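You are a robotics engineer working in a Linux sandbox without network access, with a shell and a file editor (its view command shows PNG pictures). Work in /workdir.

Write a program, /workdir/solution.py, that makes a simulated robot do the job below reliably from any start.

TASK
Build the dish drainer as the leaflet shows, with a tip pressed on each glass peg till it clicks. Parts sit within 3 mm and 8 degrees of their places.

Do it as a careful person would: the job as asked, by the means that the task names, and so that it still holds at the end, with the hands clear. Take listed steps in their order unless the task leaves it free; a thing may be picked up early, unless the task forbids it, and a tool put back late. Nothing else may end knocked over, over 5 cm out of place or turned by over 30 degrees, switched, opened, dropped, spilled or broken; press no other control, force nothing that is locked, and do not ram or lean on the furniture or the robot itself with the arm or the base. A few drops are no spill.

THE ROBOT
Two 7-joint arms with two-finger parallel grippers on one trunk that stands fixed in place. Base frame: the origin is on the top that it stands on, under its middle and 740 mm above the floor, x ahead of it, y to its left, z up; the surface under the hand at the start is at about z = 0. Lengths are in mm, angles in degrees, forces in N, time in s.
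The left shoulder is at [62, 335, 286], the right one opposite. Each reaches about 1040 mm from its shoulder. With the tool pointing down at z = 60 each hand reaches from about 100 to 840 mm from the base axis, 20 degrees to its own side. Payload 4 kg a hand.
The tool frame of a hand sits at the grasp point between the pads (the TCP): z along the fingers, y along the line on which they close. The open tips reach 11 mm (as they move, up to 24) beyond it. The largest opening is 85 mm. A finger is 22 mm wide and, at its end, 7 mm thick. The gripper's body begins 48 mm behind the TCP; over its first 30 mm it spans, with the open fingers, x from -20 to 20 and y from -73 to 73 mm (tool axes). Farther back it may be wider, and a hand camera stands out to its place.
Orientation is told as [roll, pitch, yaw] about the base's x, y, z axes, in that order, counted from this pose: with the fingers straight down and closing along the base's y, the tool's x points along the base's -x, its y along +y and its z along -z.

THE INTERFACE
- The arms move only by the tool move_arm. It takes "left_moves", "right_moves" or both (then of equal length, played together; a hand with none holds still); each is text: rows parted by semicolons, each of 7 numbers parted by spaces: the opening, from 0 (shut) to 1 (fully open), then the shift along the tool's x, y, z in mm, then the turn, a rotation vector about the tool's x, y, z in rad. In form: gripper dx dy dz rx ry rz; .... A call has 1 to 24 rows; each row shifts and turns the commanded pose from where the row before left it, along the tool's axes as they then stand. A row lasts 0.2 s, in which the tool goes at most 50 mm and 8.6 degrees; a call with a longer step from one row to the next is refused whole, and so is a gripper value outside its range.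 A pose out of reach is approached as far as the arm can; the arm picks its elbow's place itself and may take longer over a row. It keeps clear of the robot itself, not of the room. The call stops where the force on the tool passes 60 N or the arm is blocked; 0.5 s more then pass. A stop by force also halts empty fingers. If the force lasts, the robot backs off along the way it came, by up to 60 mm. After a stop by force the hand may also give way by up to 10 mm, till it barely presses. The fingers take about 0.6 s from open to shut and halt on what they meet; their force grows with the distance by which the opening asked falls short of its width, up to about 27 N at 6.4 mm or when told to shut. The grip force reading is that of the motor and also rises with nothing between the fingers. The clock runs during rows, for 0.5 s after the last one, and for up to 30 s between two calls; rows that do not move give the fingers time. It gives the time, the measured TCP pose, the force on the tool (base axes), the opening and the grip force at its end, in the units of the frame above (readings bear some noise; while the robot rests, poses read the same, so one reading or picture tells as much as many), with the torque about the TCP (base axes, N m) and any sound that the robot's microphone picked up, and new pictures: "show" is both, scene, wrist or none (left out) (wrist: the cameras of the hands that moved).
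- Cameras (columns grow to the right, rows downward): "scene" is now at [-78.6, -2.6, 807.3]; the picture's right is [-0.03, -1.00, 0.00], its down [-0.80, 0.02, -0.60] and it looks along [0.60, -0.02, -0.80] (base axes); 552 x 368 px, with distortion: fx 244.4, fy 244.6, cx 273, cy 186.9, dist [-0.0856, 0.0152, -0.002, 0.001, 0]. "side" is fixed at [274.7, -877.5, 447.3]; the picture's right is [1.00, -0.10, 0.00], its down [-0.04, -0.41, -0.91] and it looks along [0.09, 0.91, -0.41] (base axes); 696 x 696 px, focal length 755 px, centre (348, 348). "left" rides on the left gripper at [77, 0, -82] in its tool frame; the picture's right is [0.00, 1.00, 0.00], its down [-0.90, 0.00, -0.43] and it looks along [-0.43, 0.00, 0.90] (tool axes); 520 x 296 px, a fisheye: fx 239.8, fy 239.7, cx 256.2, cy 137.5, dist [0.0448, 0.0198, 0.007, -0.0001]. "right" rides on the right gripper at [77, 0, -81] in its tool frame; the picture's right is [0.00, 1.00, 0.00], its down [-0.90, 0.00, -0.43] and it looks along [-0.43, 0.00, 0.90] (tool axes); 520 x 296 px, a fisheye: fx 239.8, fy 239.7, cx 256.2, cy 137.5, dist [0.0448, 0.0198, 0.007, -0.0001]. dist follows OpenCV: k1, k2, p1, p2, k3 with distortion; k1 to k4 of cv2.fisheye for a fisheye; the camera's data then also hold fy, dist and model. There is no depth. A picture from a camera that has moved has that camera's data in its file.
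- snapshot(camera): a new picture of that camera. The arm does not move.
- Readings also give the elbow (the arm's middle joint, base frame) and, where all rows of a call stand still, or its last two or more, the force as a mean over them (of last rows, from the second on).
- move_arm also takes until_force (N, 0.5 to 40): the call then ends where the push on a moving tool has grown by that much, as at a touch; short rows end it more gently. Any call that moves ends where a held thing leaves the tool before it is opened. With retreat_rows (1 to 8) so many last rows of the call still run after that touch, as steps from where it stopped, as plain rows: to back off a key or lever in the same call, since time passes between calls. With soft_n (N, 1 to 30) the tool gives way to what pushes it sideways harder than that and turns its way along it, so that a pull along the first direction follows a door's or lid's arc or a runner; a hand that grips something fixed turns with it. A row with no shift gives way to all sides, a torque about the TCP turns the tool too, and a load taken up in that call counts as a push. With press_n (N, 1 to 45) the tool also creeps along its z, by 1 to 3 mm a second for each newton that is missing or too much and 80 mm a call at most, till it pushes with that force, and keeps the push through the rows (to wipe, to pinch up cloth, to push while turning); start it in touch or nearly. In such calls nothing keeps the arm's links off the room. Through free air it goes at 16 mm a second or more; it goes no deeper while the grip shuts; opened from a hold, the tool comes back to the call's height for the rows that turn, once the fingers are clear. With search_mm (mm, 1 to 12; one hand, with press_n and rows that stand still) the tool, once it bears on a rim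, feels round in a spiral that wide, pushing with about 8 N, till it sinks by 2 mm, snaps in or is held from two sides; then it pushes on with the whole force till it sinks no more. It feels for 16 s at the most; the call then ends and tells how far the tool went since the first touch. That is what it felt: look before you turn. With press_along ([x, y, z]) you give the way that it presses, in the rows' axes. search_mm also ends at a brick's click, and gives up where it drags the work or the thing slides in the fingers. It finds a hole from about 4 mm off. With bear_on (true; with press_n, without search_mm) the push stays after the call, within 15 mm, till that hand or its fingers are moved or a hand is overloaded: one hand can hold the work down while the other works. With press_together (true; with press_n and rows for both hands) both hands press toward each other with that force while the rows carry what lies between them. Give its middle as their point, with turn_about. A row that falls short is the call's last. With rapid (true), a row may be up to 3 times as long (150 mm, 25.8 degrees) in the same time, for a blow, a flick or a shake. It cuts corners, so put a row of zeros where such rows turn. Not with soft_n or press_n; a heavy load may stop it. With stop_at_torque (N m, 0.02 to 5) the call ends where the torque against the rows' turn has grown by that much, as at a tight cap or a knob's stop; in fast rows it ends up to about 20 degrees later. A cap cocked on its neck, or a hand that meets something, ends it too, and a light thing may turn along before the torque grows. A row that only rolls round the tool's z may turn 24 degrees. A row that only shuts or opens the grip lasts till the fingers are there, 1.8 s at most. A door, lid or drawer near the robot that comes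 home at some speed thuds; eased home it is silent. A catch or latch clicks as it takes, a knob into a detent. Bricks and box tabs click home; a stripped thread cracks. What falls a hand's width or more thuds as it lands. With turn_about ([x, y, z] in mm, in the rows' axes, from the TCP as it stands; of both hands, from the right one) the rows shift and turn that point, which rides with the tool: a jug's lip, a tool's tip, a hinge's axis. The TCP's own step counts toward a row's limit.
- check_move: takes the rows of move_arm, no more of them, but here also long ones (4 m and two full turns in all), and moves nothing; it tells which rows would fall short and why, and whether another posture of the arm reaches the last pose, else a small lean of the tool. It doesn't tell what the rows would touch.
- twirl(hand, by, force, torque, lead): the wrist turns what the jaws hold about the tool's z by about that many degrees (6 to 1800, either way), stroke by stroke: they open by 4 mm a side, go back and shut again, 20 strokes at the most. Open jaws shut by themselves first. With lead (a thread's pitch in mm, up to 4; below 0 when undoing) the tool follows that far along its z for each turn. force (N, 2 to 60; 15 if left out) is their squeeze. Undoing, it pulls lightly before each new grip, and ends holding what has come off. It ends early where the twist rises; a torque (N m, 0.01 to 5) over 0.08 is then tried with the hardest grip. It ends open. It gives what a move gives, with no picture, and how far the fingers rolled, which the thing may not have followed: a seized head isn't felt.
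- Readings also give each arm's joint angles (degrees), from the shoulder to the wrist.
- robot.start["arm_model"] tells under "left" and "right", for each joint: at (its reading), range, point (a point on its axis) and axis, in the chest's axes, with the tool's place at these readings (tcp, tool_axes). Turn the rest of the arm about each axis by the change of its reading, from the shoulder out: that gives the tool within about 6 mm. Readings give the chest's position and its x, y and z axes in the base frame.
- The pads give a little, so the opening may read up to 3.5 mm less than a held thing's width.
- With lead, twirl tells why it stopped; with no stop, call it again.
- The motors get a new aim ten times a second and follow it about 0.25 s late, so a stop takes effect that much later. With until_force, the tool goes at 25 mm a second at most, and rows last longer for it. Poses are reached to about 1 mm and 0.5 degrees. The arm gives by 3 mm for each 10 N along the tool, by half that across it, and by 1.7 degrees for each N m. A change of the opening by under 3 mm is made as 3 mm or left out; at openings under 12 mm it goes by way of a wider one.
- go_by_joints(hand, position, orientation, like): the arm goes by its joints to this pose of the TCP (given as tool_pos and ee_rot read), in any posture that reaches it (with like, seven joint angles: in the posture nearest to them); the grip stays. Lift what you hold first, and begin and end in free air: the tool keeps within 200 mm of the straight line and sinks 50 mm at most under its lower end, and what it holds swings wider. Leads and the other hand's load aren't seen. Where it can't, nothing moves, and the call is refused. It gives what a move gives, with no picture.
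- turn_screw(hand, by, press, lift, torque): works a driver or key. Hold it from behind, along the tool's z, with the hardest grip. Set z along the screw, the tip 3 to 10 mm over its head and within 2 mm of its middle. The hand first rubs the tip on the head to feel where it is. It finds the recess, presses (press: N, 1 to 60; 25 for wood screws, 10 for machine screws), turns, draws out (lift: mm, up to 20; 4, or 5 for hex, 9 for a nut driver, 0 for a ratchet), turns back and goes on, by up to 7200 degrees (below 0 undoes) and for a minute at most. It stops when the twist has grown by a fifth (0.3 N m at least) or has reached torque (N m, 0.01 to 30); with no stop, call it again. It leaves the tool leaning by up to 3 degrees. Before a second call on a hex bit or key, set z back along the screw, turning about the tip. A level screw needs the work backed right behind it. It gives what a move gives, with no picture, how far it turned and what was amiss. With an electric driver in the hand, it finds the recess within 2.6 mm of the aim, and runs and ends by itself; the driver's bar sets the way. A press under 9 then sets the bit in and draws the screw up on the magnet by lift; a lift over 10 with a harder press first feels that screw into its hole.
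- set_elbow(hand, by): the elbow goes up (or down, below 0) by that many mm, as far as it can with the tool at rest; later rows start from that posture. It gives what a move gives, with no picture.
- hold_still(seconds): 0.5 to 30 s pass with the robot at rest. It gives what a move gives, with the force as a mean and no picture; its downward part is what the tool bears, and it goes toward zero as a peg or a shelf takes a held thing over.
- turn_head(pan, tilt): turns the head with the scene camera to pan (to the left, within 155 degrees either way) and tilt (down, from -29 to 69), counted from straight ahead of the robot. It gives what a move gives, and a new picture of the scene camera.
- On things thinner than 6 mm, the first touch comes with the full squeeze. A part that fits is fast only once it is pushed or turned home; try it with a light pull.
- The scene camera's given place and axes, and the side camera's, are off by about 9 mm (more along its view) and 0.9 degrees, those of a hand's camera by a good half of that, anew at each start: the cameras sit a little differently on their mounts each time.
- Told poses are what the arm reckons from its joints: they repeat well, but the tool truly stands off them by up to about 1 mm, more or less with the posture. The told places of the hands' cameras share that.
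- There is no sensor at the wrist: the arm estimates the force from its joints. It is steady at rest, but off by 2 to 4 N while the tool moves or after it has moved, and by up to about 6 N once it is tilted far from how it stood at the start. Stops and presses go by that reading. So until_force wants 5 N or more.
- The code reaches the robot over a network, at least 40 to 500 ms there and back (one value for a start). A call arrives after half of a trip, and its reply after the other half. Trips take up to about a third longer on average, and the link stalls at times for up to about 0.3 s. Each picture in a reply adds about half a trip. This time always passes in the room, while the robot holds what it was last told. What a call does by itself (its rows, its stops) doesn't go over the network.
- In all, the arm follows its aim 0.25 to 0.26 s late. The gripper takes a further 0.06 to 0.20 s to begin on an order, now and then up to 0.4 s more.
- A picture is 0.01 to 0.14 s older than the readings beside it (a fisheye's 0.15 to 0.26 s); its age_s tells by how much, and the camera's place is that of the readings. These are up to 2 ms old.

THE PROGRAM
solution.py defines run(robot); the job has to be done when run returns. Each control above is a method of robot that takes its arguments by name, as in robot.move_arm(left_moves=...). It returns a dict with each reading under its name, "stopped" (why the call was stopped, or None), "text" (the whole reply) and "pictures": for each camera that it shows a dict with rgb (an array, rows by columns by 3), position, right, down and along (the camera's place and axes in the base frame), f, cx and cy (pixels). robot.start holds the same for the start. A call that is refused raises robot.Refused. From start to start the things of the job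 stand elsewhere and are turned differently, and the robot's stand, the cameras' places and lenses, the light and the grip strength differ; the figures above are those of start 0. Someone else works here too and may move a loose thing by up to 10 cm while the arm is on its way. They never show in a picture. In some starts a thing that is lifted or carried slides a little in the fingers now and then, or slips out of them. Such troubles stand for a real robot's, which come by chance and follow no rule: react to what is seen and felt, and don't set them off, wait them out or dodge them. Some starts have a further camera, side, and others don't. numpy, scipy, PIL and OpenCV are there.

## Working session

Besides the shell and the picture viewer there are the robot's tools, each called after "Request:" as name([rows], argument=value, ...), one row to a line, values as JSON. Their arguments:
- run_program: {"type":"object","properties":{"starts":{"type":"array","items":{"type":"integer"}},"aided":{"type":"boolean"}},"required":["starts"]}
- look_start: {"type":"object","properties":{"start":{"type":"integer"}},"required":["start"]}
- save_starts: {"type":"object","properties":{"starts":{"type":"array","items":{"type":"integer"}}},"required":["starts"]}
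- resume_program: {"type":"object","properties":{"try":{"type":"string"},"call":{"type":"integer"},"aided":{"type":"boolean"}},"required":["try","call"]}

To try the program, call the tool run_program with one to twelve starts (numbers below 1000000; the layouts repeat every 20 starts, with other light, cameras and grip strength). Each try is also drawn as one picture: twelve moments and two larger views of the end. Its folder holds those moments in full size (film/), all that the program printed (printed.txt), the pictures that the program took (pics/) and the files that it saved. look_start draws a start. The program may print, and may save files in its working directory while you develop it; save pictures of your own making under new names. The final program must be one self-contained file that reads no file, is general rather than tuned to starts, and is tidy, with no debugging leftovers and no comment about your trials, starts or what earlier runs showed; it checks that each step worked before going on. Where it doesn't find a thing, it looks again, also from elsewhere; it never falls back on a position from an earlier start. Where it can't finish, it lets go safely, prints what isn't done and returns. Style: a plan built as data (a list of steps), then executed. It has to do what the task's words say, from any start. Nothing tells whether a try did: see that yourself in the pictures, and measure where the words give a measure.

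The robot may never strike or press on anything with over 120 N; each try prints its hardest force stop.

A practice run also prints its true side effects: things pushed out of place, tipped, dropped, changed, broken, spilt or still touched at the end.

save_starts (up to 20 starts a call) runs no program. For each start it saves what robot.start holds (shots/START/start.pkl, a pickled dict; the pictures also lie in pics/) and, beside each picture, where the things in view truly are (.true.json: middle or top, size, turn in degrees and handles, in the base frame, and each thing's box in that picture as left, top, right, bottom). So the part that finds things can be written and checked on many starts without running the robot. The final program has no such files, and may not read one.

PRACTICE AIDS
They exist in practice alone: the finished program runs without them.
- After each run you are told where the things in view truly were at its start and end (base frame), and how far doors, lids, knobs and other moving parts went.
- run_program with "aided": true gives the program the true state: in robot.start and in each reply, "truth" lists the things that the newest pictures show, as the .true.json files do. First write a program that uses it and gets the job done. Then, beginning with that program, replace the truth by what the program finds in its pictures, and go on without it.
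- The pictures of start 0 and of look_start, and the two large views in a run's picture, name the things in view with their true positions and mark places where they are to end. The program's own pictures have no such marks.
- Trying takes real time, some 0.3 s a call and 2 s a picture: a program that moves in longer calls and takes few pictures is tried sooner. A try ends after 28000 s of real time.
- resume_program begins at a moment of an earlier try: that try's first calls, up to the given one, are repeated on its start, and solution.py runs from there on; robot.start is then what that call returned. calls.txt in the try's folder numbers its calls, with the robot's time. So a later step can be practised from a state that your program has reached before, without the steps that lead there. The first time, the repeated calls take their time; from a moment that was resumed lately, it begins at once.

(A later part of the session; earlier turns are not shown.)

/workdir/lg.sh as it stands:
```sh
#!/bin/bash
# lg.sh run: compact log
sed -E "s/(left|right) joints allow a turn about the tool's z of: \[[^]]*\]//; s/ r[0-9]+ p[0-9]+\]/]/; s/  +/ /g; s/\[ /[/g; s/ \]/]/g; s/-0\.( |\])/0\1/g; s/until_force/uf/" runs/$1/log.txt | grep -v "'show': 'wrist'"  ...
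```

```bash
cd /workdir && for s in 22 28; do echo "#### $s"; ./lg.sh 012_start$s 180 | sed -n '/===== pot/,$p' | head -70; done
```

```text
#### 22
[516s c237] ===== pot
[518s c238] job 0.4s pot[297.0, -220.1, 49.7] tilt0 yaw87 d346 L0.57 left g0 cost0.79 pick tilt0 cam-93 place tilt0 cam0
[524s c241] view 52 (27.4s) -pot[295.8, -220.8, 49.3] tilt1 yaw87 d173 L0.57; +pot[295.8, -220.8, 49.3] tilt1 yaw87 d171 L2.32;
[548s c245] taken w 55.9 load [-0.1 0. -0.1 0. -0.3 0.]
[549s c246] mv 2 {} foot [-15.3 -118.9 102.3 0. 0.8 86.3] F [0.2 0.4 -2.5] w 55.9
[555s c248] mv 2 {} foot [1.5 -1.4 27.8 -0.2 0.2 0.] F [-1.2 -0.3 -0.2] w 55.9
[556s c249] align 53 load [-0.3 0.3 -0.3 0.2 -0.4 -0.1] tool [-1.2 -1.4 -0.9] ok 0.79 TRUE[0.4 0.6 0.4]
[560s c250] mv 5 {'uf': 7} foot [-0.7 0.2 20.4 0.1 0.1 0.3] F [-1.2 -1. -1.2] w 55.9
[561s c251] align 54 load [0.1 -0.1 -0.1 -0.2 0.2 -0.1] tool [0. -0.3 -0.3] ok 0.80 TRUE[-0.5 0.9 1.2]
[566s c252] mv 4 {'uf': 7} foot [-0.9 -0.1 16. -0.1 -0.1 0.2] F [-1.4 -1.2 -1.3] w 55.9
[568s c253] mv 9 {'uf': 7} foot [-0.4 -0.6 14.7 -0.1 -0.2 0.2] F [-0.8 -0.7 0.4] w 55.9 stopped in row 6 (left hand): F
[568s c254] mv 1 {} foot [-0.3 -0.5 18.5 -0.1 -0.2 0.2] F [-0.8 -1.4 -2.1] w 55.9
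[570s c255] align 55 load [0. 0. 0 0.3 0.1 0.1] tool [-0.2 -0.2 0.2] ok 0.82 TRUE[-0.3 1.3 0.7]
[574s c256] mv 4 {'uf': 7} foot [0. -3.4 16.6 0.2 -0.2 0.1] F [-1.2 -0.6 -2.7] w 55.9
[576s c257] mv 13 {'uf': 7} foot [-0.2 -3.4 15.1 0 -0.3 0.1] F [-0.9 0.1 -1.4] w 55.9 stopped in row 7 (left hand): F
[577s c258] mv 2 {} foot [-0.8 -3.8 18.6 0 -0.4 0.1] F [-0.3 -0.5 -1.9] w 55.9
[577s c258] gauge [-0.8 0 1.7]
[578s c259] align 56 load [0.8 0. -1.6 0.1 0 0.] tool [-0.1 -0.5 0.4] ok 0.81 TRUE[-0.4 1.3 1.2]
[582s c260] mv 5 {'uf': 7} foot [-0.5 0.7 16.2 0.1 -0.3 0.1] F [-0.5 -0.5 -2.1] w 55.9
[584s c261] mv 9 {'uf': 7} foot [-0.3 0. 14.8 0.1 -0.3 0.1] F [-0.8 -0.4 -0.4] w 55.9 stopped in row 6 (left hand): F
[585s c262] mv 1 {} foot [-0.1 0. 18.4 0.1 -0.3 0.1] F [0.5 -0.2 -1.] w 55.9
[586s c263] align 57 load [0 0. 0.1 -0.5 -0.1 -0.1] tool [-0.2 0. -0.3] ok 0.82 TRUE[-0.3 1.1 1.]
[594s c264] mv 2 {'uf': 7} foot [-1.3 0 16.4 0. -0.3 0.1] F [0.1 0.4 -0.7] w 55.9
[596s c265] mv 9 {'uf': 7} foot [-1.2 0.2 15. -0.1 -0.4 0.1] F [0.4 0.7 0.8] w 55.9 stopped in row 6 (left hand): F
[596s c266] mv 1 {} foot [-1.1 0.4 18.1 0. -0.3 0.1] F [0.9 0.3 -0.6] w 55.9
[597s c267] align 58 load [0 0 0. 0.1 0 0.] tool [0 0. -0.3] ok 0.78 TRUE[-0.5 0.8 0.7]
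[601s c268] mv 3 {'uf': 7} foot [1. -0.2 16.2 0.1 -0.3 0.1] F [0.5 0.3 -0.5] w 55.9
[603s c269] mv 9 {'uf': 7} foot [0.9 -0.2 15. 0.1 -0.2 0.1] F [0.4 0.9 1.1] w 55.9 stopped in row 6 (left hand): F
[604s c270] mv 1 {} foot [1.3 -0.4 18. 0.1 -0.4 0.1] F [0.9 0.2 -1.6] w 55.9
[605s c271] align 59 load [-0.1 0. 0.1 0 -0.1 0] tool [0 -0.2 -0.8] ok 0.79 TRUE[0.3 1.1 1.1]
[609s c272] mv 3 {'uf': 7} foot [0.7 -1.3 16.9 0. -0.2 0.1] F [0. -0.5 -1.6] w 55.9
[611s c273] mv 10 {'uf': 7} foot [0.2 -1.3 15.1 0. -0.1 0.1] F [-0.3 0.3 -0.7] w 55.9 stopped in row 8 (left hand): F
[612s c274] mv 1 {} foot [0.7 -1.4 18. 0. -0.3 0.1] F [-0.2 0.4 -1.7] w 55.9
[613s c275] align 60 load [0.1 0. 0 0.2 0. 0.1] tool [0.1 -0.3 0.2] ok 0.79 TRUE[-0.4 1.4 1.1]
[618s c276] mv 3 {'uf': 7} foot [0. 1.8 16.2 0.2 -0.3 0.] F [0.1 0.4 -1.4] w 55.9
[620s c277] mv 9 {'uf': 7} foot [0.3 1.1 15.1 0.1 -0.4 0.1] F [-0.2 0.5 1.2] w 55.9 stopped in row 7 (left hand): F
[621s c278] mv 1 {} foot [0.1 0.9 18. 0.2 -0.3 0.] F [0.2 0.3 -1.4] w 55.9
[622s c279] align 61 load [0 0. 0 -0.3 0. 0] tool [-0.1 -0.4 0.2] ok 0.82 TRUE[0.4 1.5 1.2]
[625s c280] mv 3 {'uf': 7} foot [-2.4 0.5 15.9 -0.1 -0.3 0.] F [0.8 0.6 -1.9] w 55.9
[627s c281] mv 9 {'uf': 7} foot [-2.2 -0.3 15.4 -0.1 -0.2 0.] F [0.8 0.6 -0.5] w 55.9 stopped in row 6 (left hand): F
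[628s c282] mv 1 {} foot [-2.2 0.3 18.2 -0.1 -0.4 0.] F [-0.5 -0.1 -2.4] w 55.9
[629s c283] align 62 load [0 0 0. 0 0 0] tool [0.1 0.1 0.3] ok 0.79 TRUE[-0.3 1.6 1.3]
[633s c284] mv 5 {'uf': 7} foot [1.6 -0.5 15.7 -0.1 -0.3 0.1] F [-0.4 1.3 -1.2] w 55.9
[634s c285] mv 9 {'uf': 7} foot [2. -1. 15.2 -0.2 -0.2 0.1] F [-0.1 0.7 0.] w 55.9 stopped in row 6 (left hand): F
[635s c286] mv 1 {} foot [2.1 -0.2 18.2 -0.1 -0.4 0.1] F [0. 0.4 -2.7] w 55.9
[636s c287] align 63 load [0. 0. 0. 0.1 0 0] tool [-0.3 -0.1 0.2] ok 0.80 TRUE[-0.3 1.5 1.3]
[639s c288] mv 3 {'uf': 7} foot [0 -0.7 16.1 0 -0.3 0.] F [0.2 0.2 -2.4] w 55.9
[641s c289] mv 9 {'uf': 7} foot [0. -0.8 15.2 0 -0.2 0.] F [-0.2 0.2 -1.] w 55.9 stopped in row 6 (left hand): F
[642s c290] mv 1 {} foot [-0.2 0.2 18.4 0 -0.4 0.] F [-0.4 -0.1 -2.4] w 55.9
[642s c290] PRINT pot: the cutlery pot does not go in
[642s c290] SET_DOWN [338. -217. 83.]
[657s c294] align 64 load [0 -0.1 0 -0.1 -0.1 0.1] tool [2.5 0.5 0.9] ok 0.79 TRUE[-1.6 -0.1 0.8]
[664s c295] ! move_arm stopped in row 17 (left hand): the force on the tool changed by as much as was asked; the commanded pose now lies on the row's line, as far along as the tool
[673s c302] view 65 (12.2s) -pot[337.4, -216.5, 50.3] tilt0 yaw-179 d186 L0.00; +pot[337.2, -216.5, 50.3] tilt0 yaw1 d186 L1.90;
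[686s c303] job 0.2s pot[337.2, -216.5, 50.3] tilt0 yaw1 d186 L1.90 left g0 cost0.41 pick tilt0 cam1 place tilt0 cam0
[691s c306] view 66 (21.8s)
[713s c310] taken w 55.9 load [-0.2 0. -0.2 0. 0.3 0.]
[714s c311] mv 2 {} foot [28.6 -115.9 102.4 -0.8 -0.2 0.3] F [-1.2 0.1 -1.6] w 55.9
[718s c313] mv 2 {} foot [-0.1 -0.7 26.9 -0.1 -0.2 -0.1] F [-1.6 0. -1.2] w 55.9
[719s c314] align 67 load [0.3 0.2 -0.1 0.3 0.1 0.1] tool [-1.8 -1. -0.8] ok 0.81 TRUE[-0.1 0.7 1.1]
[722s c315] mv 4 {'uf': 7} foot [0.1 -0.1 20.4 -0.1 -0.2 0.1] F [-0.4 0.1 -2.9] w 55.9
[723s c316] align 68 load [0 0. 0. 0 0. 0.] tool [-0.2 -0.1 -0.3] ok 0.79 TRUE[0.4 1.3 1.]
[729s c317] mv 4 {'uf': 7} foot [0.1 -0.2 15.6 -0.1 -0.2 0] F [0.1 0. -2.3] w 55.9
[731s c318] mv 9 {'uf': 7} foot [0.1 -0.6 14.8 -0.5 -0.3 0.1] F [-0.1 0.1 -1.6] w 55.9 stopped in row 7 (left hand): F
[732s c319] mv 1 {} foot [-0.7 0.7 17.7 0.2 0.1 0.] F [0.2 0.4 -3.2] w 55.9
[733s c320] align 69 load [0. 0 0 -0.1 0. 0] tool [-0.1 0. -0.3] ok 0.82 TRUE[0.9 0.9 1.3]
[739s c321] mv 4 {'uf': 7} foot [-0.2 -3.5 16.2 0 0.1 0.1] F [-0.5 -0.1 -3.2] w 55.9
[740s c322] mv 12 {'uf': 7} foot [0.8 -4.6 15. -0.3 -0.3 0.] F [-0.1 0. -1.1] w 55.9 stopped in row 6 (left hand): F
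[741s c323] mv 2 {} foot [-0.6 -4.2 18.1 -0.2 0.2 0.] F [-0.6 -0.2 -2.1] w 55.9
[741s c323] gauge [-0.8 0 1.6]
#### 28
[492s c238] ===== pot
[501s c242] view 52 (22.4s) -pot[357.9, -275.8, 49.8] tilt1 yaw0 d187 L0.18; +pot[357.8, -276.1, 49.7] tilt1 yaw0 d186 L2.23;
[517s c243] job 0.5s pot[357.8, -276.1, 49.7] tilt1 yaw0 d186 L2.23 left g1 cost0.79 pick tilt1 cam0 place tilt0 cam-0
[522s c246] view 53 (26.7s) -pot[358.3, -275.4, 49.9] tilt0 yaw-0 d181 L2.23; +pot[358.3, -275.4, 50.0] tilt0 yaw-0 d182 L2.47;
[545s c250] taken w 56.0 load [0.3 0. 0.4 0. 0.2 0.]
[546s c251] mv 2 {} foot [2.8 -123.2 102. -0.1 0 -0.3] F [-1.1 -2.7 -1.] w 56.0
[550s c253] mv 2 {} foot [-0.6 0 28. 0.1 -0.2 -0.3] F [0.1 -1.6 -1.2] w 56.0
[551s c254] align 54 load [0 0. -0.1 0 0.2 -0.2] tool [-0.5 -0.6 0.] ok 0.82 TRUE[-0.4 -0.2 0.6]
[554s c255] mv 4 {'uf': 7} foot [0 -0.1 20.1 0.2 -0.3 0] F [1.2 -2.6 -0.2] w 56.0
[555s c256] align 55 load [0.1 0. -0.2 0.1 0.2 0] tool [0. 0 -0.6] ok 0.77 TRUE[-0.7 -0.1 0.4]
[560s c257] mv 4 {'uf': 7} foot [-0.5 0.2 16.5 -0.1 -0.1 0.1] F [0.7 -3.4 -2.] w 56.0
[562s c258] mv 10 {'uf': 7} foot [-0.2 0.2 13.6 0. 0. 0.1] F [-0.5 -2.1 0.7] w 56.0 stopped in row 8 (left hand): F
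[563s c259] mv 2 {} foot [-0.2 0.3 18.2 -0.1 -0.2 0.1] F [0.3 -1.3 -1.9] w 56.0
[564s c260] align 56 load [-0.1 -0.1 0.2 -0.3 -0.2 0] tool [0.4 0. 0.4] ok 0.80 TRUE[-0.4 -0.7 0.1]
[568s c261] mv 3 {'uf': 7} foot [0.1 -3.5 16.5 -0.4 0.1 0.1] F [-0.3 -2.1 -1.6] w 56.0
[570s c262] mv 13 {'uf': 7} foot [0.6 -4.2 13.5 -0.7 -0.3 0.1] F [0.8 -1.5 1.4] w 56.0 stopped in row 9 (left hand): F
[571s c263] mv 2 {} foot [-0.1 -3.2 18.4 -0.1 0.1 0.1] F [0.9 -1.9 -1.6] w 56.0
[571s c263] gauge [-0.1 0 0.1]
[572s c264] align 57 load [0.1 0.1 -0.1 0.3 0. 0.1] tool [-0.2 -0.1 0.5] ok 0.80 TRUE[-0.6 0.3 -0.4]
[576s c265] mv 3 {'uf': 7} foot [-0.4 -0.2 16.1 0.3 0 0.1] F [1. -2.7 -2.2] w 56.0
[578s c266] mv 9 {'uf': 7} foot [0.5 -0.8 13.7 0 -0.3 0.1] F [-0.2 -1.1 0.5] w 56.0 stopped in row 7 (left hand): F
[579s c267] mv 2 {} foot [-0.5 -0.2 18.4 0.2 0.2 0.1] F [0.2 -0.6 -3.5] w 56.0
[580s c268] align 58 load [0 0 0.1 -0.2 -0.1 0.] tool [0.3 0.3 0.2] ok 0.83 TRUE[-0.4 -0.5 -0.4]
[585s c269] mv 2 {'uf': 7} foot [-1.4 -0.4 16.8 0. 0.2 0.1] F [0.6 -1.2 -2.4] w 56.0
[588s c270] mv 10 {'uf': 7} foot [-1.7 -0.7 12.6 -0.1 0.6 0] F [-0.6 -0.1 0.] w 56.0 stopped in row 9 (left hand): F
[589s c271] mv 2 {} foot [-1.2 -0.4 18.5 -0.3 0.1 0] F [-0.6 -0.2 -0.7] w 56.0
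[590s c272] align 59 load [0. 0. 0 0. 0. 0.] tool [-1.5 -0.1 -0.5] ok 0.80 TRUE[1. 0.1 0.5]
[594s c273] mv 4 {'uf': 7} foot [1. 0.8 16.2 -0.2 0.1 -0.3] F [-0.5 -2.5 -1.6] w 56.0
[596s c274] mv 9 {'uf': 7} foot [2.2 0.3 14.2 -0.1 -0.3 -0.2] F [0.8 -2. 0.5] w 56.0 stopped in row 7 (left hand): F
[596s c275] mv 2 {} foot [1.1 0.6 17.9 0. 0.2 -0.2] F [-0.3 -0.6 -0.3] w 56.0
[598s c276] align 60 load [0.1 0 -0.1 -0.1 0.1 0] tool [-0.6 -0.4 -0.8] ok 0.78 TRUE[1.6 0.1 0.4]
[601s c277] mv 3 {'uf': 7} foot [0.2 -1.1 16.4 0. 0.1 0.1] F [0.4 -2.1 -0.1] w 56.0
[603s c278] mv 10 {'uf': 7} foot [0.5 -1.9 14.7 -0.1 0. 0.1] F [-0.3 -1.9 3.] w 56.0 stopped in row 8 (left hand): F
[604s c279] mv 1 {} foot [-0.6 -1.1 18.5 -0.1 0. 0.1] F [0.2 -2.1 0.7] w 56.0
[605s c280] align 61 load [0 0. 0.1 0.2 0 0.] tool [0.2 -0.1 0.1] ok 0.85 TRUE[1.7 0.2 0.9]
[609s c281] mv 3 {'uf': 7} foot [0.5 1.4 16.2 0. 0.1 0.] F [-0.3 -2.2 1.6] w 56.0
[612s c282] mv 9 {'uf': 7} foot [1. 1.3 14.1 0. -0.5 0.1] F [0.3 -1.5 1.3] w 56.0 stopped in row 9 (left hand): F
[612s c283] mv 2 {} foot [0.2 2.1 18.2 0.2 0 0.1] F [0.2 -3.7 -0.6] w 56.0
[614s c284] align 62 load [0. -0.1 0 -0.3 0. 0] tool [-0.1 0.4 -0.1] ok 0.79 TRUE[1.3 0.6 0.9]
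[616s c285] mv 3 {'uf': 7} foot [-2.8 -0.3 16.6 -0.1 -0.2 0.1] F [-1.3 -2.7 -0.1] w 56.0
[619s c286] mv 10 {'uf': 7} foot [-2.1 -1.2 14.3 -0.5 -0.4 0.1] F [-0.9 -1.7 0.2] w 56.0 stopped in row 10 (left hand): F
[620s c287] mv 2 {} foot [-2.1 -0.8 18.4 -0.5 -0.4 0.1] F [-0.9 0.1 -1.1] w 56.0
[621s c288] align 63 load [0 0. 0. 0.2 0 0.] tool [0.1 -0.3 0.3] ok 0.79 TRUE[1.6 0.1 0.6]
[625s c289] mv 5 {'uf': 7} foot [2.3 -0.2 16.3 -0.2 0.1 0.1] F [0. -1.1 -1.8] w 56.0
[627s c290] mv 9 {'uf': 7} foot [3.2 -0.8 14.4 -0.2 0. -0.3] F [1.5 -1.5 0.7] w 56.0 stopped in row 9 (left hand): F
[628s c291] mv 2 {} foot [2. 0.1 18.1 -0.2 0.1 -0.3] F [0.2 -3.2 -2.4] w 56.0
[629s c292] align 64 load [0. 0. 0 0.2 0. 0.] tool [0. -0.2 -0.5] ok 0.82 TRUE[1.2 0.6 1.1]
[634s c293] mv 3 {'uf': 7} foot [0.2 0.6 15.3 0. 0. -0.4] F [-0.8 -3.2 -1.5] w 56.0
[636s c294] mv 9 {'uf': 7} foot [0.6 -0.1 14.9 0.1 -0.1 -0.4] F [-1.1 -1.9 -0.5] w 56.0 stopped in row 7 (left hand): F
[637s c295] mv 1 {} foot [-0.8 0.9 18.1 0.2 0.4 -0.4] F [-1.1 -3.7 -2.1] w 56.0
[637s c295] PRINT pot: the cutlery pot does not go in
[637s c295] SET_DOWN [359. -275. 89.]
[650s c299] align 65 load [-0.1 0 0.2 -0.1 -0.2 0.1] tool [-0.1 0.6 0.4] ok 0.80 TRUE[2.7 -1. 0.7]
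[656s c300] ! move_arm stopped in row 20 (left hand): the force on the tool changed by as much as was asked; the commanded pose now lies on the row's line, as far along as the tool
[667s c307] view 66 (20.4s) -pot[358.8, -275.1, 51.3] tilt1 yaw-180 d186 L0.00; +pot[358.7, -275.0, 51.3] tilt1 yaw0 d185 L2.31;
[682s c308] job 0.4s pot[358.7, -275.0, 51.3] tilt1 yaw0 d185 L2.31 left g1 cost0.82 pick tilt1 cam0 place tilt0 cam-0
[688s c311] view 67 (15.0s) -pot[358.4, -275.1, 50.8] tilt1 yaw0 d182 L2.31; +pot[358.4, -275.1, 50.8] tilt1 yaw0 d183 L2.53;
[708s c315] taken w 56.0 load [0.2 0. 0.3 0. -0.1 0.]
[709s c316] mv 2 {} foot [3.5 -122.7 101.2 0 -0.5 0.2] F [-1.3 -1.4 -1.4] w 56.0
[712s c318] mv 2 {} foot [-0.8 -0.1 26.9 0.1 0.3 0.1] F [-1.5 -2. -1.] w 56.0
[714s c319] align 68 load [-0.3 0. -0.3 0 0.2 0.] tool [0.3 -0.8 -0.1] ok 0.80 TRUE[2. 0.8 0.8]
[717s c320] mv 4 {'uf': 7} foot [-0.3 0.4 19.9 0.1 0.2 0.] F [0. -0.4 -0.6] w 56.0
[718s c321] align 69 load [0. 0 0 -0.2 0. 0] tool [-0.1 -0.1 -0.4] ok 0.83 TRUE[1.6 0.5 0.8]
[722s c322] mv 4 {'uf': 7} foot [-0.2 0.1 15.8 -0.2 0.1 0.1] F [0.2 -1.6 -1.] w 56.0
[724s c323] mv 9 {'uf': 7} foot [0.7 -0.8 14.5 -0.3 -0.2 0.2] F [-0.2 0. 0.4] w 56.0 stopped in row 9 (left hand): F
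[725s c324] mv 1 {} foot [-0.2 -0.2 18.5 -0.2 0. 0.1] F [0.6 -2.1 -1.2] w 56.0
[726s c325] align 70 load [0 0 0. 0.1 -0.1 0.] tool [0.2 0. 0.3] ok 0.82 TRUE[1.4 1.1 0.7]
[730s c326] mv 4 {'uf': 7} foot [0.2 -3.3 16. -0.1 0.1 0.1] F [-0.5 -1.7 -0.8] w 56.0
[733s c327] mv 12 {'uf': 7} foot [0.3 -3.8 14.4 -0.2 -0.1 0.2] F [-1.4 -1.2 0.6] w 56.0 stopped in row 8 (left hand): F
[734s c328] mv 2 {} foot [-0.8 -3.2 17.8 -0.1 0 0.2] F [-0.5 -1.8 -2.1] w 56.0
```

```bash
cd /workdir && cat src/b_models.py
```

```text
# ---------------------------------------------------------------- the kit, the room and the hands

CREAM, MAT, SLATE, WOOD = (222, 220, 208), (116, 119, 131), (72, 72, 78), (178, 140, 96)
TEAL, DEEP_TEAL, BAMBOO, STEEL = (42, 138, 134), (22, 78, 78), (205, 155, 80), (150, 145, 140)
HOLE, SHADE, BLACK, RED = (45, 38, 30), (95, 94, 86), (32, 31, 30), (170, 50, 45)
UNKNOWN = (np.nan,) * 3

# The kit's frame lies on the table under the tray's middle, x toward the leaflet.
MAT_TOP, TRAY_FLOOR, SOCKET_TOP, PIN_TOP, FENCE_TOP = 11.0, 21.0, 42.0, 35.0, 34.4
BOARD_X, BOARD_Y, TRAY_X, TRAY_Y = (-174, 118), (-418, 418), 108, 156
SOCKETS = [(78, 64 * k) for k in (2, 1, 0, -1, -2)]
RAIL_XS, RAIL_Y, PIN_SPAN = (20, -80), 42, 96
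POT_XY = (-30, -112)
HOOP_HOLES = [31 * (k - 2.5) for k in range(6)]
PEG_STANDS = [(77.5, -200 - 47 * k) for k in range(5)]
HOOP_STANDS = [(29.5, 212 + 34 * k) for k in range(6)]
DIVIDER_STAND = (-27.5, -345)

TRAY = Model.of(
    [box((-TRAY_X, TRAY_X), (-TRAY_Y, TRAY_Y), (MAT_TOP, TRAY_FLOOR), CREAM)]
    + fence(0, 0, TRAY_X, TRAY_Y, 3.7, (TRAY_FLOOR, 28.3), CREAM)
    + fence(*POT_XY, 48.85, 31.85, 3.2, (TRAY_FLOOR, FENCE_TOP), CREAM)
    + [post(x, y, (TRAY_FLOOR, SOCKET_TOP), 10.7, CREAM) for x, y in SOCKETS]
    + [mouth((x, y, SOCKET_TOP), Z, 6.1, SHADE) for x, y in SOCKETS]
    + [post(x, RAIL_Y + s * PIN_SPAN, (TRAY_FLOOR, PIN_TOP), 3.7, CREAM) for x in RAIL_XS for s in (-1, 1)])
BOARD = Model.of(
    [box(BOARD_X, BOARD_Y, (0, MAT_TOP - 1), WOOD),
     box(np.add(BOARD_X, (2, -2)), np.add(BOARD_Y, (2, -2)), (MAT_TOP - 1, MAT_TOP), MAT)]
    + [post(x, y, (MAT_TOP, 29), 12.6, SLATE) for x, y in PEG_STANDS]
    + [box((x - 9, x + 9), (194, 402), (MAT_TOP, 31), SLATE) for x in (-20.5, 79.5)]
    + [box(DIVIDER_STAND[0] + s * np.array([2.4, 12]), DIVIDER_STAND[1] + np.array([-25.6, 25.6]), (MAT_TOP, 31), SLATE)
       for s in (-1, 1)])
KIT = Model.joined([TRAY, BOARD])
TABLE_X, TABLE_Y = (-430, 360), (-720, 720)
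TABLE = Model.of([box(TABLE_X, TABLE_Y, (-40, 0), WOOD)])
ROOM = Model.joined([
    Model.of([box((365, 600), (-1500, 1500), (-40, 1500), UNKNOWN),
              box((-1500, 600), (725, 900), (-40, 1500), UNKNOWN),
              box((-50, 600), (-1500, -740), (-40, 700), UNKNOWN),
              box((325, 400), (-218, 218), (0, 245), UNKNOWN), box((200, 330), (-218, 218), (0, 55), UNKNOWN)]),
    Model.of([box((0, 318), (-218, 218), (-12, 0), UNKNOWN)]).at(shift(149) @ turn(Y, -54))])
TRUNK = Model.of([post(0, 0, (0, 85), 50, UNKNOWN), box((-90, 72), (-28, 28), (60, 114), UNKNOWN),
                  rod((0, 0, 100), (-130, 0, 700), 25, UNKNOWN), ball((-110, 0, 790), (70, 70, 70), UNKNOWN)])

FULL_OPENING = 85.0


def finger_end(opening):
    """How far the fingers reach beyond the TCP at this opening."""
    return 24.0 - 57.15 + np.sqrt(57.15 ** 2 - (opening / 2 - 5.3) ** 2)


def finger_model(opening):
    """The two pads as the hand's camera sees them."""
    end, y = finger_end(opening), opening / 2
    return Model.of([box((-10.8, 8.7), (s * y, s * (y + 7.6)), (end - 37, end), BLACK) for s in (-1, 1)])


def hand_mask(opening):
    """What else of the hand hides things from a camera."""
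    end, y = finger_end(opening), opening / 2
    return Model.of([box((-21, 21), (-62, 62), (-140, -52), UNKNOWN)]
                    + [box((-8, 8), (s * (y + 7), s * (y + 16)), (end - 45, end - 7), UNKNOWN) for s in (-1, 1)]
                    + [box((-21, 21), (s * max(y - 6, 4), s * (y + 42)), (-60, end - 39), UNKNOWN) for s in (-1, 1)])


def hand_balls(opening):
    """The hand as rows of x, y, z, radius in the tool's frame: the fingers, and the rest."""
    end, y = finger_end(opening), opening / 2
    finger = ([(x, y + 3.6, end - z, 3.6) for x in (-7.4, 0, 7.4) for z in (3.6, 10, 18, 26, 34)]
              + [(x, y + out, end, 0) for x in (-11, 11) for out in (0, 7.2)]
              + [(0, y + 7, end - 11, 5), (0, y + 8, end - 19, 6), (0, y + 9, end - 28, 6.5)])
    link = ([(x, y + 13, end - 47, 11) for x in (-7, 7)]
            + [(0, y + 22, end - 52, 12), (0, 21 + 0.6 * y, -58, 19), (0, 36 + 0.5 * y, -62, 16),
               (0, 49 + 0.12 * y, -66 - 0.5 * y, 14), (0, 30, -92, 20)])
    body = ([(0, 0, -68, 20), (0, 0, -105, 40), (0, 0, -140, 41), (0, 0, -180, 42), (0, 0, -220, 44), (0, 0, -260, 46),
             (88, 0, -94, 21), (60, 0, -108, 12), (-48, 0, -100, 19), (-48, 0, -124, 19)]
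            + [(56, side, -164, 24) for side in (-28, 0, 28)])
    mirror = (1, -1, 1, 1)
    return np.vstack([finger, np.multiply(finger, mirror)]), np.vstack([link, np.multiply(link, mirror), body])


# ---------------------------------------------------------------- the parts, each upright with its foot at z = 0

def hoop_solids():
    solids = [rod((-31.5, 0, 92), (31.5, 0, 92), 6, TEAL)]
    for s in (-1, 1):
        bends = [(50 * s, 0, 0), (50 * s, 0, 80), (46.5 * s, 0, 88.5), (38 * s, 0, 92), (31.5 * s, 0, 92)]
        solids += [rod(a, b, 2.3, STEEL) for a, b in zip(bends, bends[1:])]
    return solids


PEG_MODEL = Model.of([post(0, 0, (0, 88.4), 5.85, BAMBOO), post(0, 0, (88.4, 97.6), 3.9, BAMBOO)])
TIP_MODEL = Model.of([post(0, 0, (0, 15), 8.4, TEAL), ball((0, 0, 15), (8.39, 8.39, 5.3), TEAL),
                      mouth((0, 0, 0), -Z, 4.2, (8, 25, 25))])
RAIL_MODEL = Model.of([box((-12.1, 12.1), (-106, 106), (0, 22), BAMBOO)]
                      + [mouth((0, y, 22), Z, 2.45, HOLE) for y in HOOP_HOLES]
                      + [mouth((0, s * PIN_SPAN, z), n, 3.9, HOLE) for s in (-1, 1) for z, n in ((22, Z), (0, -Z))])
HOOP_MODEL = Model.of(hoop_solids())
POT_MODEL = Model.of(fence(0, 0, 45, 28, 2.5, (0, 77.6), TEAL, 6)
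                     + fence(0, 0, 42.5, 25.5, 0.2, (4, 77.4), DEEP_TEAL, 3.5)
                     + [box((-42.5, 42.5), (-25.5, 25.5), zs, colour)
                        for zs, colour in (((0, 1), TEAL), ((1, 4), np.multiply(DEEP_TEAL, 0.7)))]
                     + [box((s * 2.65, s * 4.75), (t * 25.5, t * 21.1), zs, colour) for s in (-1, 1) for t in (-1, 1)
                        for zs, colour in (((4, 75.9), DEEP_TEAL), ((75.9, 76), TEAL))])
DIVIDER_MODEL = Model.of([box((-5.85, 5.85), (-17.6, 17.6), (76, 94), CREAM),
                          box((-1.85, 1.85), (-24.2, 24.2), (0, 76), CREAM)])
```

```bash
cd /workdir && export OMP_NUM_THREADS=1 OPENBLAS_NUM_THREADS=1; cat sv.py zv.py | head -60; ./lg.sh 012_start21 180 | sed -n '/===== pot/,/===== div/p' | head -30;  ./lg.sh 012_start25 180 | sed -n '/===== pot/,/===== div/p' | head -30
```

```text
# sv.py run cols scale views... : paints the believed state over saved views
from dev import *
R=Run(sys.argv[1]); cols=int(sys.argv[2]); s=int(sys.argv[3]); ims=[]
for a in sys.argv[4:]:
    bare=a.endswith('b'); i=int(a.rstrip('b')); v=R.view(i)
    bodies=[] if bare else [Body(KIT,[R.scene.kit])]+[p.body for p in R.scene.parts]+v.robot[:1]+v.robot[3:]
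    im=paint(v,bodies,s); cv2.putText(im,a,(5,20),0,.7,(0,255,255),2); ims.append(im)
montage(ims,cols)
# zv.py run cols scale rx ry views... : zoom about the load's foot (or 'x,y,z' given after @)
from dev import *
R=Run(sys.argv[1]); cols=int(sys.argv[2]); s=int(sys.argv[3]); r=(int(sys.argv[4]),int(sys.argv[5])); ims=[]
for a in sys.argv[6:]:
    a,_,at=a.partition('@'); bare=a.endswith('b'); i=int(a.rstrip('b')); v=R.view(i)
    bodies=[] if bare else [Body(KIT,[R.scene.kit])]+[p.body for p in R.scene.parts]+v.robot[3:]
    p=np.array(eval(at),float) if at else (R.arm.T@R.arm.load.T)[:3,3]
    im=np.ascontiguousarray(around(v,paint(v,bodies,s),p,s,r)); cv2.putText(im,a,(5,20),0,.7,(0,255,255),2); ims.append(im)
montage(ims,cols)
[509s c226] ===== pot
[511s c227] job 0.7s pot[396.6, -290.9, 50.4] tilt1 yaw85 d339 L0.50 left g1 cost1.48 pick tilt1 cam-95 place tilt0 cam0
[520s c230] view 49 (16.4s)
[543s c234] taken w 56.2 load [0.6 0. 0.1 0. -0.1 0.]
[549s c236] mv 2 {} foot [-0.5 -1.2 27.4 -0.2 0 -0.1] F [-1.2 -0.2 -0.3] w 56.2
[550s c237] align 50 load [0.1 0.1 -0.3 -0.3 -0.2 0.1] tool [-1.7 -1. 0] ok 0.81 TRUE[0.5 0.2 1.1]
[554s c238] mv 5 {'uf': 7} foot [0. 0.1 20.2 0.3 0 0.1] F [-0.2 -1.1 0.6] w 56.2
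[556s c239] align 51 load [0.2 0 -0.3 0.1 0.3 0] tool [-0.5 -0.4 -0.1] ok 0.78 TRUE[0.5 0.8 1.]
[560s c240] mv 4 {'uf': 7} foot [0.2 0.7 15.7 0.4 -0.3 0] F [0.1 -0.7 0.7] w 56.2
[562s c241] mv 9 {'uf': 7} foot [0.8 0. 14.9 0.3 -0.6 -0.2] F [-0.1 -0.5 1.6] w 56.2 stopped in row 6 (left hand): F
[562s c242] mv 1 {} foot [-0.3 -0.7 18.9 -0.1 0. -0.1] F [0.1 -0.7 -0.9] w 56.2
[564s c243] align 52 load [0 0.1 0.1 0.1 -0.1 0.] tool [-0.2 0.3 0.8] ok 0.83 TRUE[0.9 0.6 0.5]
[568s c244] mv 4 {'uf': 7} foot [-0.7 -3.1 16. 0.1 0.1 -0.3] F [0.7 -0.5 0.5] w 56.2
[570s c245] mv 12 {'uf': 7} foot [0.6 -4.7 14.6 -0.2 -0.2 -0.2] F [1.1 -0.6 2.] w 56.2 stopped in row 8 (left hand): F
[571s c246] mv 2 {} foot [-0.5 -3.5 18.8 -0.2 -0.2 -0.2] F [1.4 -0.7 -0.1] w 56.2
[571s c246] gauge [-0.5 0 1.2]
[572s c247] align 53 load [0.5 0. -1.1 0.1 0 0.] tool [0.1 -0.1 0.3] ok 0.82 TRUE[1.3 1.2 1.1]
[576s c248] mv 5 {'uf': 7} foot [0.3 0.1 17. -0.1 -0.2 -0.3] F [1. -1.8 1.4] w 56.2
[578s c249] mv 10 {'uf': 7} foot [0.2 0.1 14.7 -0.1 -0.3 -0.3] F [0.6 -1.5 3.2] w 56.2 stopped in row 7 (left hand): F
[580s c250] mv 2 {} foot [-0.4 1.1 18.9 0.5 0.1 -0.3] F [0. -0.2 1.4] w 56.2
[581s c251] align 54 load [0 -0.1 0. -0.5 0 -0.1] tool [0. 0.2 0.] ok 0.84 TRUE[0.6 0.8 1.3]
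[585s c252] mv 3 {'uf': 7} foot [-1.2 -0.1 15.7 -0.1 0 -0.2] F [0.6 -0.7 1.5] w 56.2
[587s c253] mv 9 {'uf': 7} foot [0 -1.6 14.5 -0.6 -0.2 -0.2] F [-0.1 -0.3 1.8] w 56.2 stopped in row 8 (left hand): F
[588s c254] mv 1 {} foot [-1.5 -0.9 18.8 -0.6 -0.3 -0.2] F [0.8 -0.2 0.2] w 56.2
[589s c255] align 55 load [0 0.1 0. 0.1 0 0.] tool [0.1 -0.3 0.3] ok 0.77 TRUE[1. 1.2 0.9]
[593s c256] mv 3 {'uf': 7} foot [0.6 1.2 16.3 0.3 0.1 0.2] F [0.1 0.2 0.8] w 56.2
[596s c257] mv 9 {'uf': 7} foot [1.9 -0.2 15.1 0. -0.2 0.3] F [-0.4 0.7 1.9] w 56.2 stopped in row 7 (left hand): F
[597s c258] mv 1 {} foot [0.8 0.2 18.2 0.1 0.2 0.3] F [0.2 0.3 -0.6] w 56.2
[598s c259] align 56 load [0. -0.1 -0.1 -0.2 0. -0.1] tool [-0.3 -0.1 0.1] ok 0.80 TRUE[1.6 0.7 1.5]
[603s c260] mv 3 {'uf': 7} foot [-0.1 -0.6 16. 0.4 0. -0.2] F [1.2 0.3 -0.3] w 56.2
[498s c240] ===== pot
[499s c241] job 0.5s pot[357.7, -275.0, 49.3] tilt1 yaw0 d353 L0.47 left g0 cost0.73 pick tilt1 cam0 place tilt0 cam-0
[507s c244] view 51 (14.1s)
[528s c248] taken w 56.0 load [0.1 0. -0.1 0. -0.2 0.]
[529s c249] mv 2 {} foot [2.1 -123.2 101.5 -0.6 0.1 -0.4] F [-0.5 -0.6 0.2] w 56.0
[533s c251] mv 2 {} foot [0.1 -0.3 27.6 0 0. -0.4] F [-1.1 -0.1 -0.2] w 56.0
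[534s c252] align 52 load [-0.1 0.3 -0.8 0.5 0.2 -0.3] tool [-0.2 0 -0.3] ok 0.83 TRUE[0.2 0. -0.5]
[537s c253] mv 5 {'uf': 7} foot [-0.3 0.3 20.3 0.1 0.1 0.] F [-0.5 -1.2 -0.8] w 56.0
[538s c254] align 53 load [-0.1 0. 0.1 -0.2 -0.1 0.] tool [-0.3 0 -0.6] ok 0.79 TRUE[0.7 -0.7 -0.3]
[542s c255] mv 4 {'uf': 7} foot [-0.4 0.4 16.1 -0.1 0.1 -0.1] F [-0.8 -0.6 -0.8] w 56.0
[544s c256] mv 9 {'uf': 7} foot [0.2 -0.3 7.4 -0.1 0.1 -0.1] F [-0.6 -0.7 -0.4] w 56.0
[547s c257] mv 9 {'uf': 9} foot [0.2 -0.3 0.4 -0.2 0 -0.1] F [-0.8 -0.5 0.6] w 56.0 stopped in row 9 (left hand): F
[548s c258] mv 1 {} foot [0.3 -0.3 0.4 -0.2 0 -0.1] F [-0.7 -0.5 0.7] w 56.0
[551s c261] misfit pot [54] [0.6 0.5] 0.91
[551s c261] ===== divider
```

```bash
cd /workdir && export OMP_NUM_THREADS=1 OPENBLAS_NUM_THREADS=1; python3 sv.py 012_start22 2 2 55 55b 57 57b
```

```text
(no output)
```

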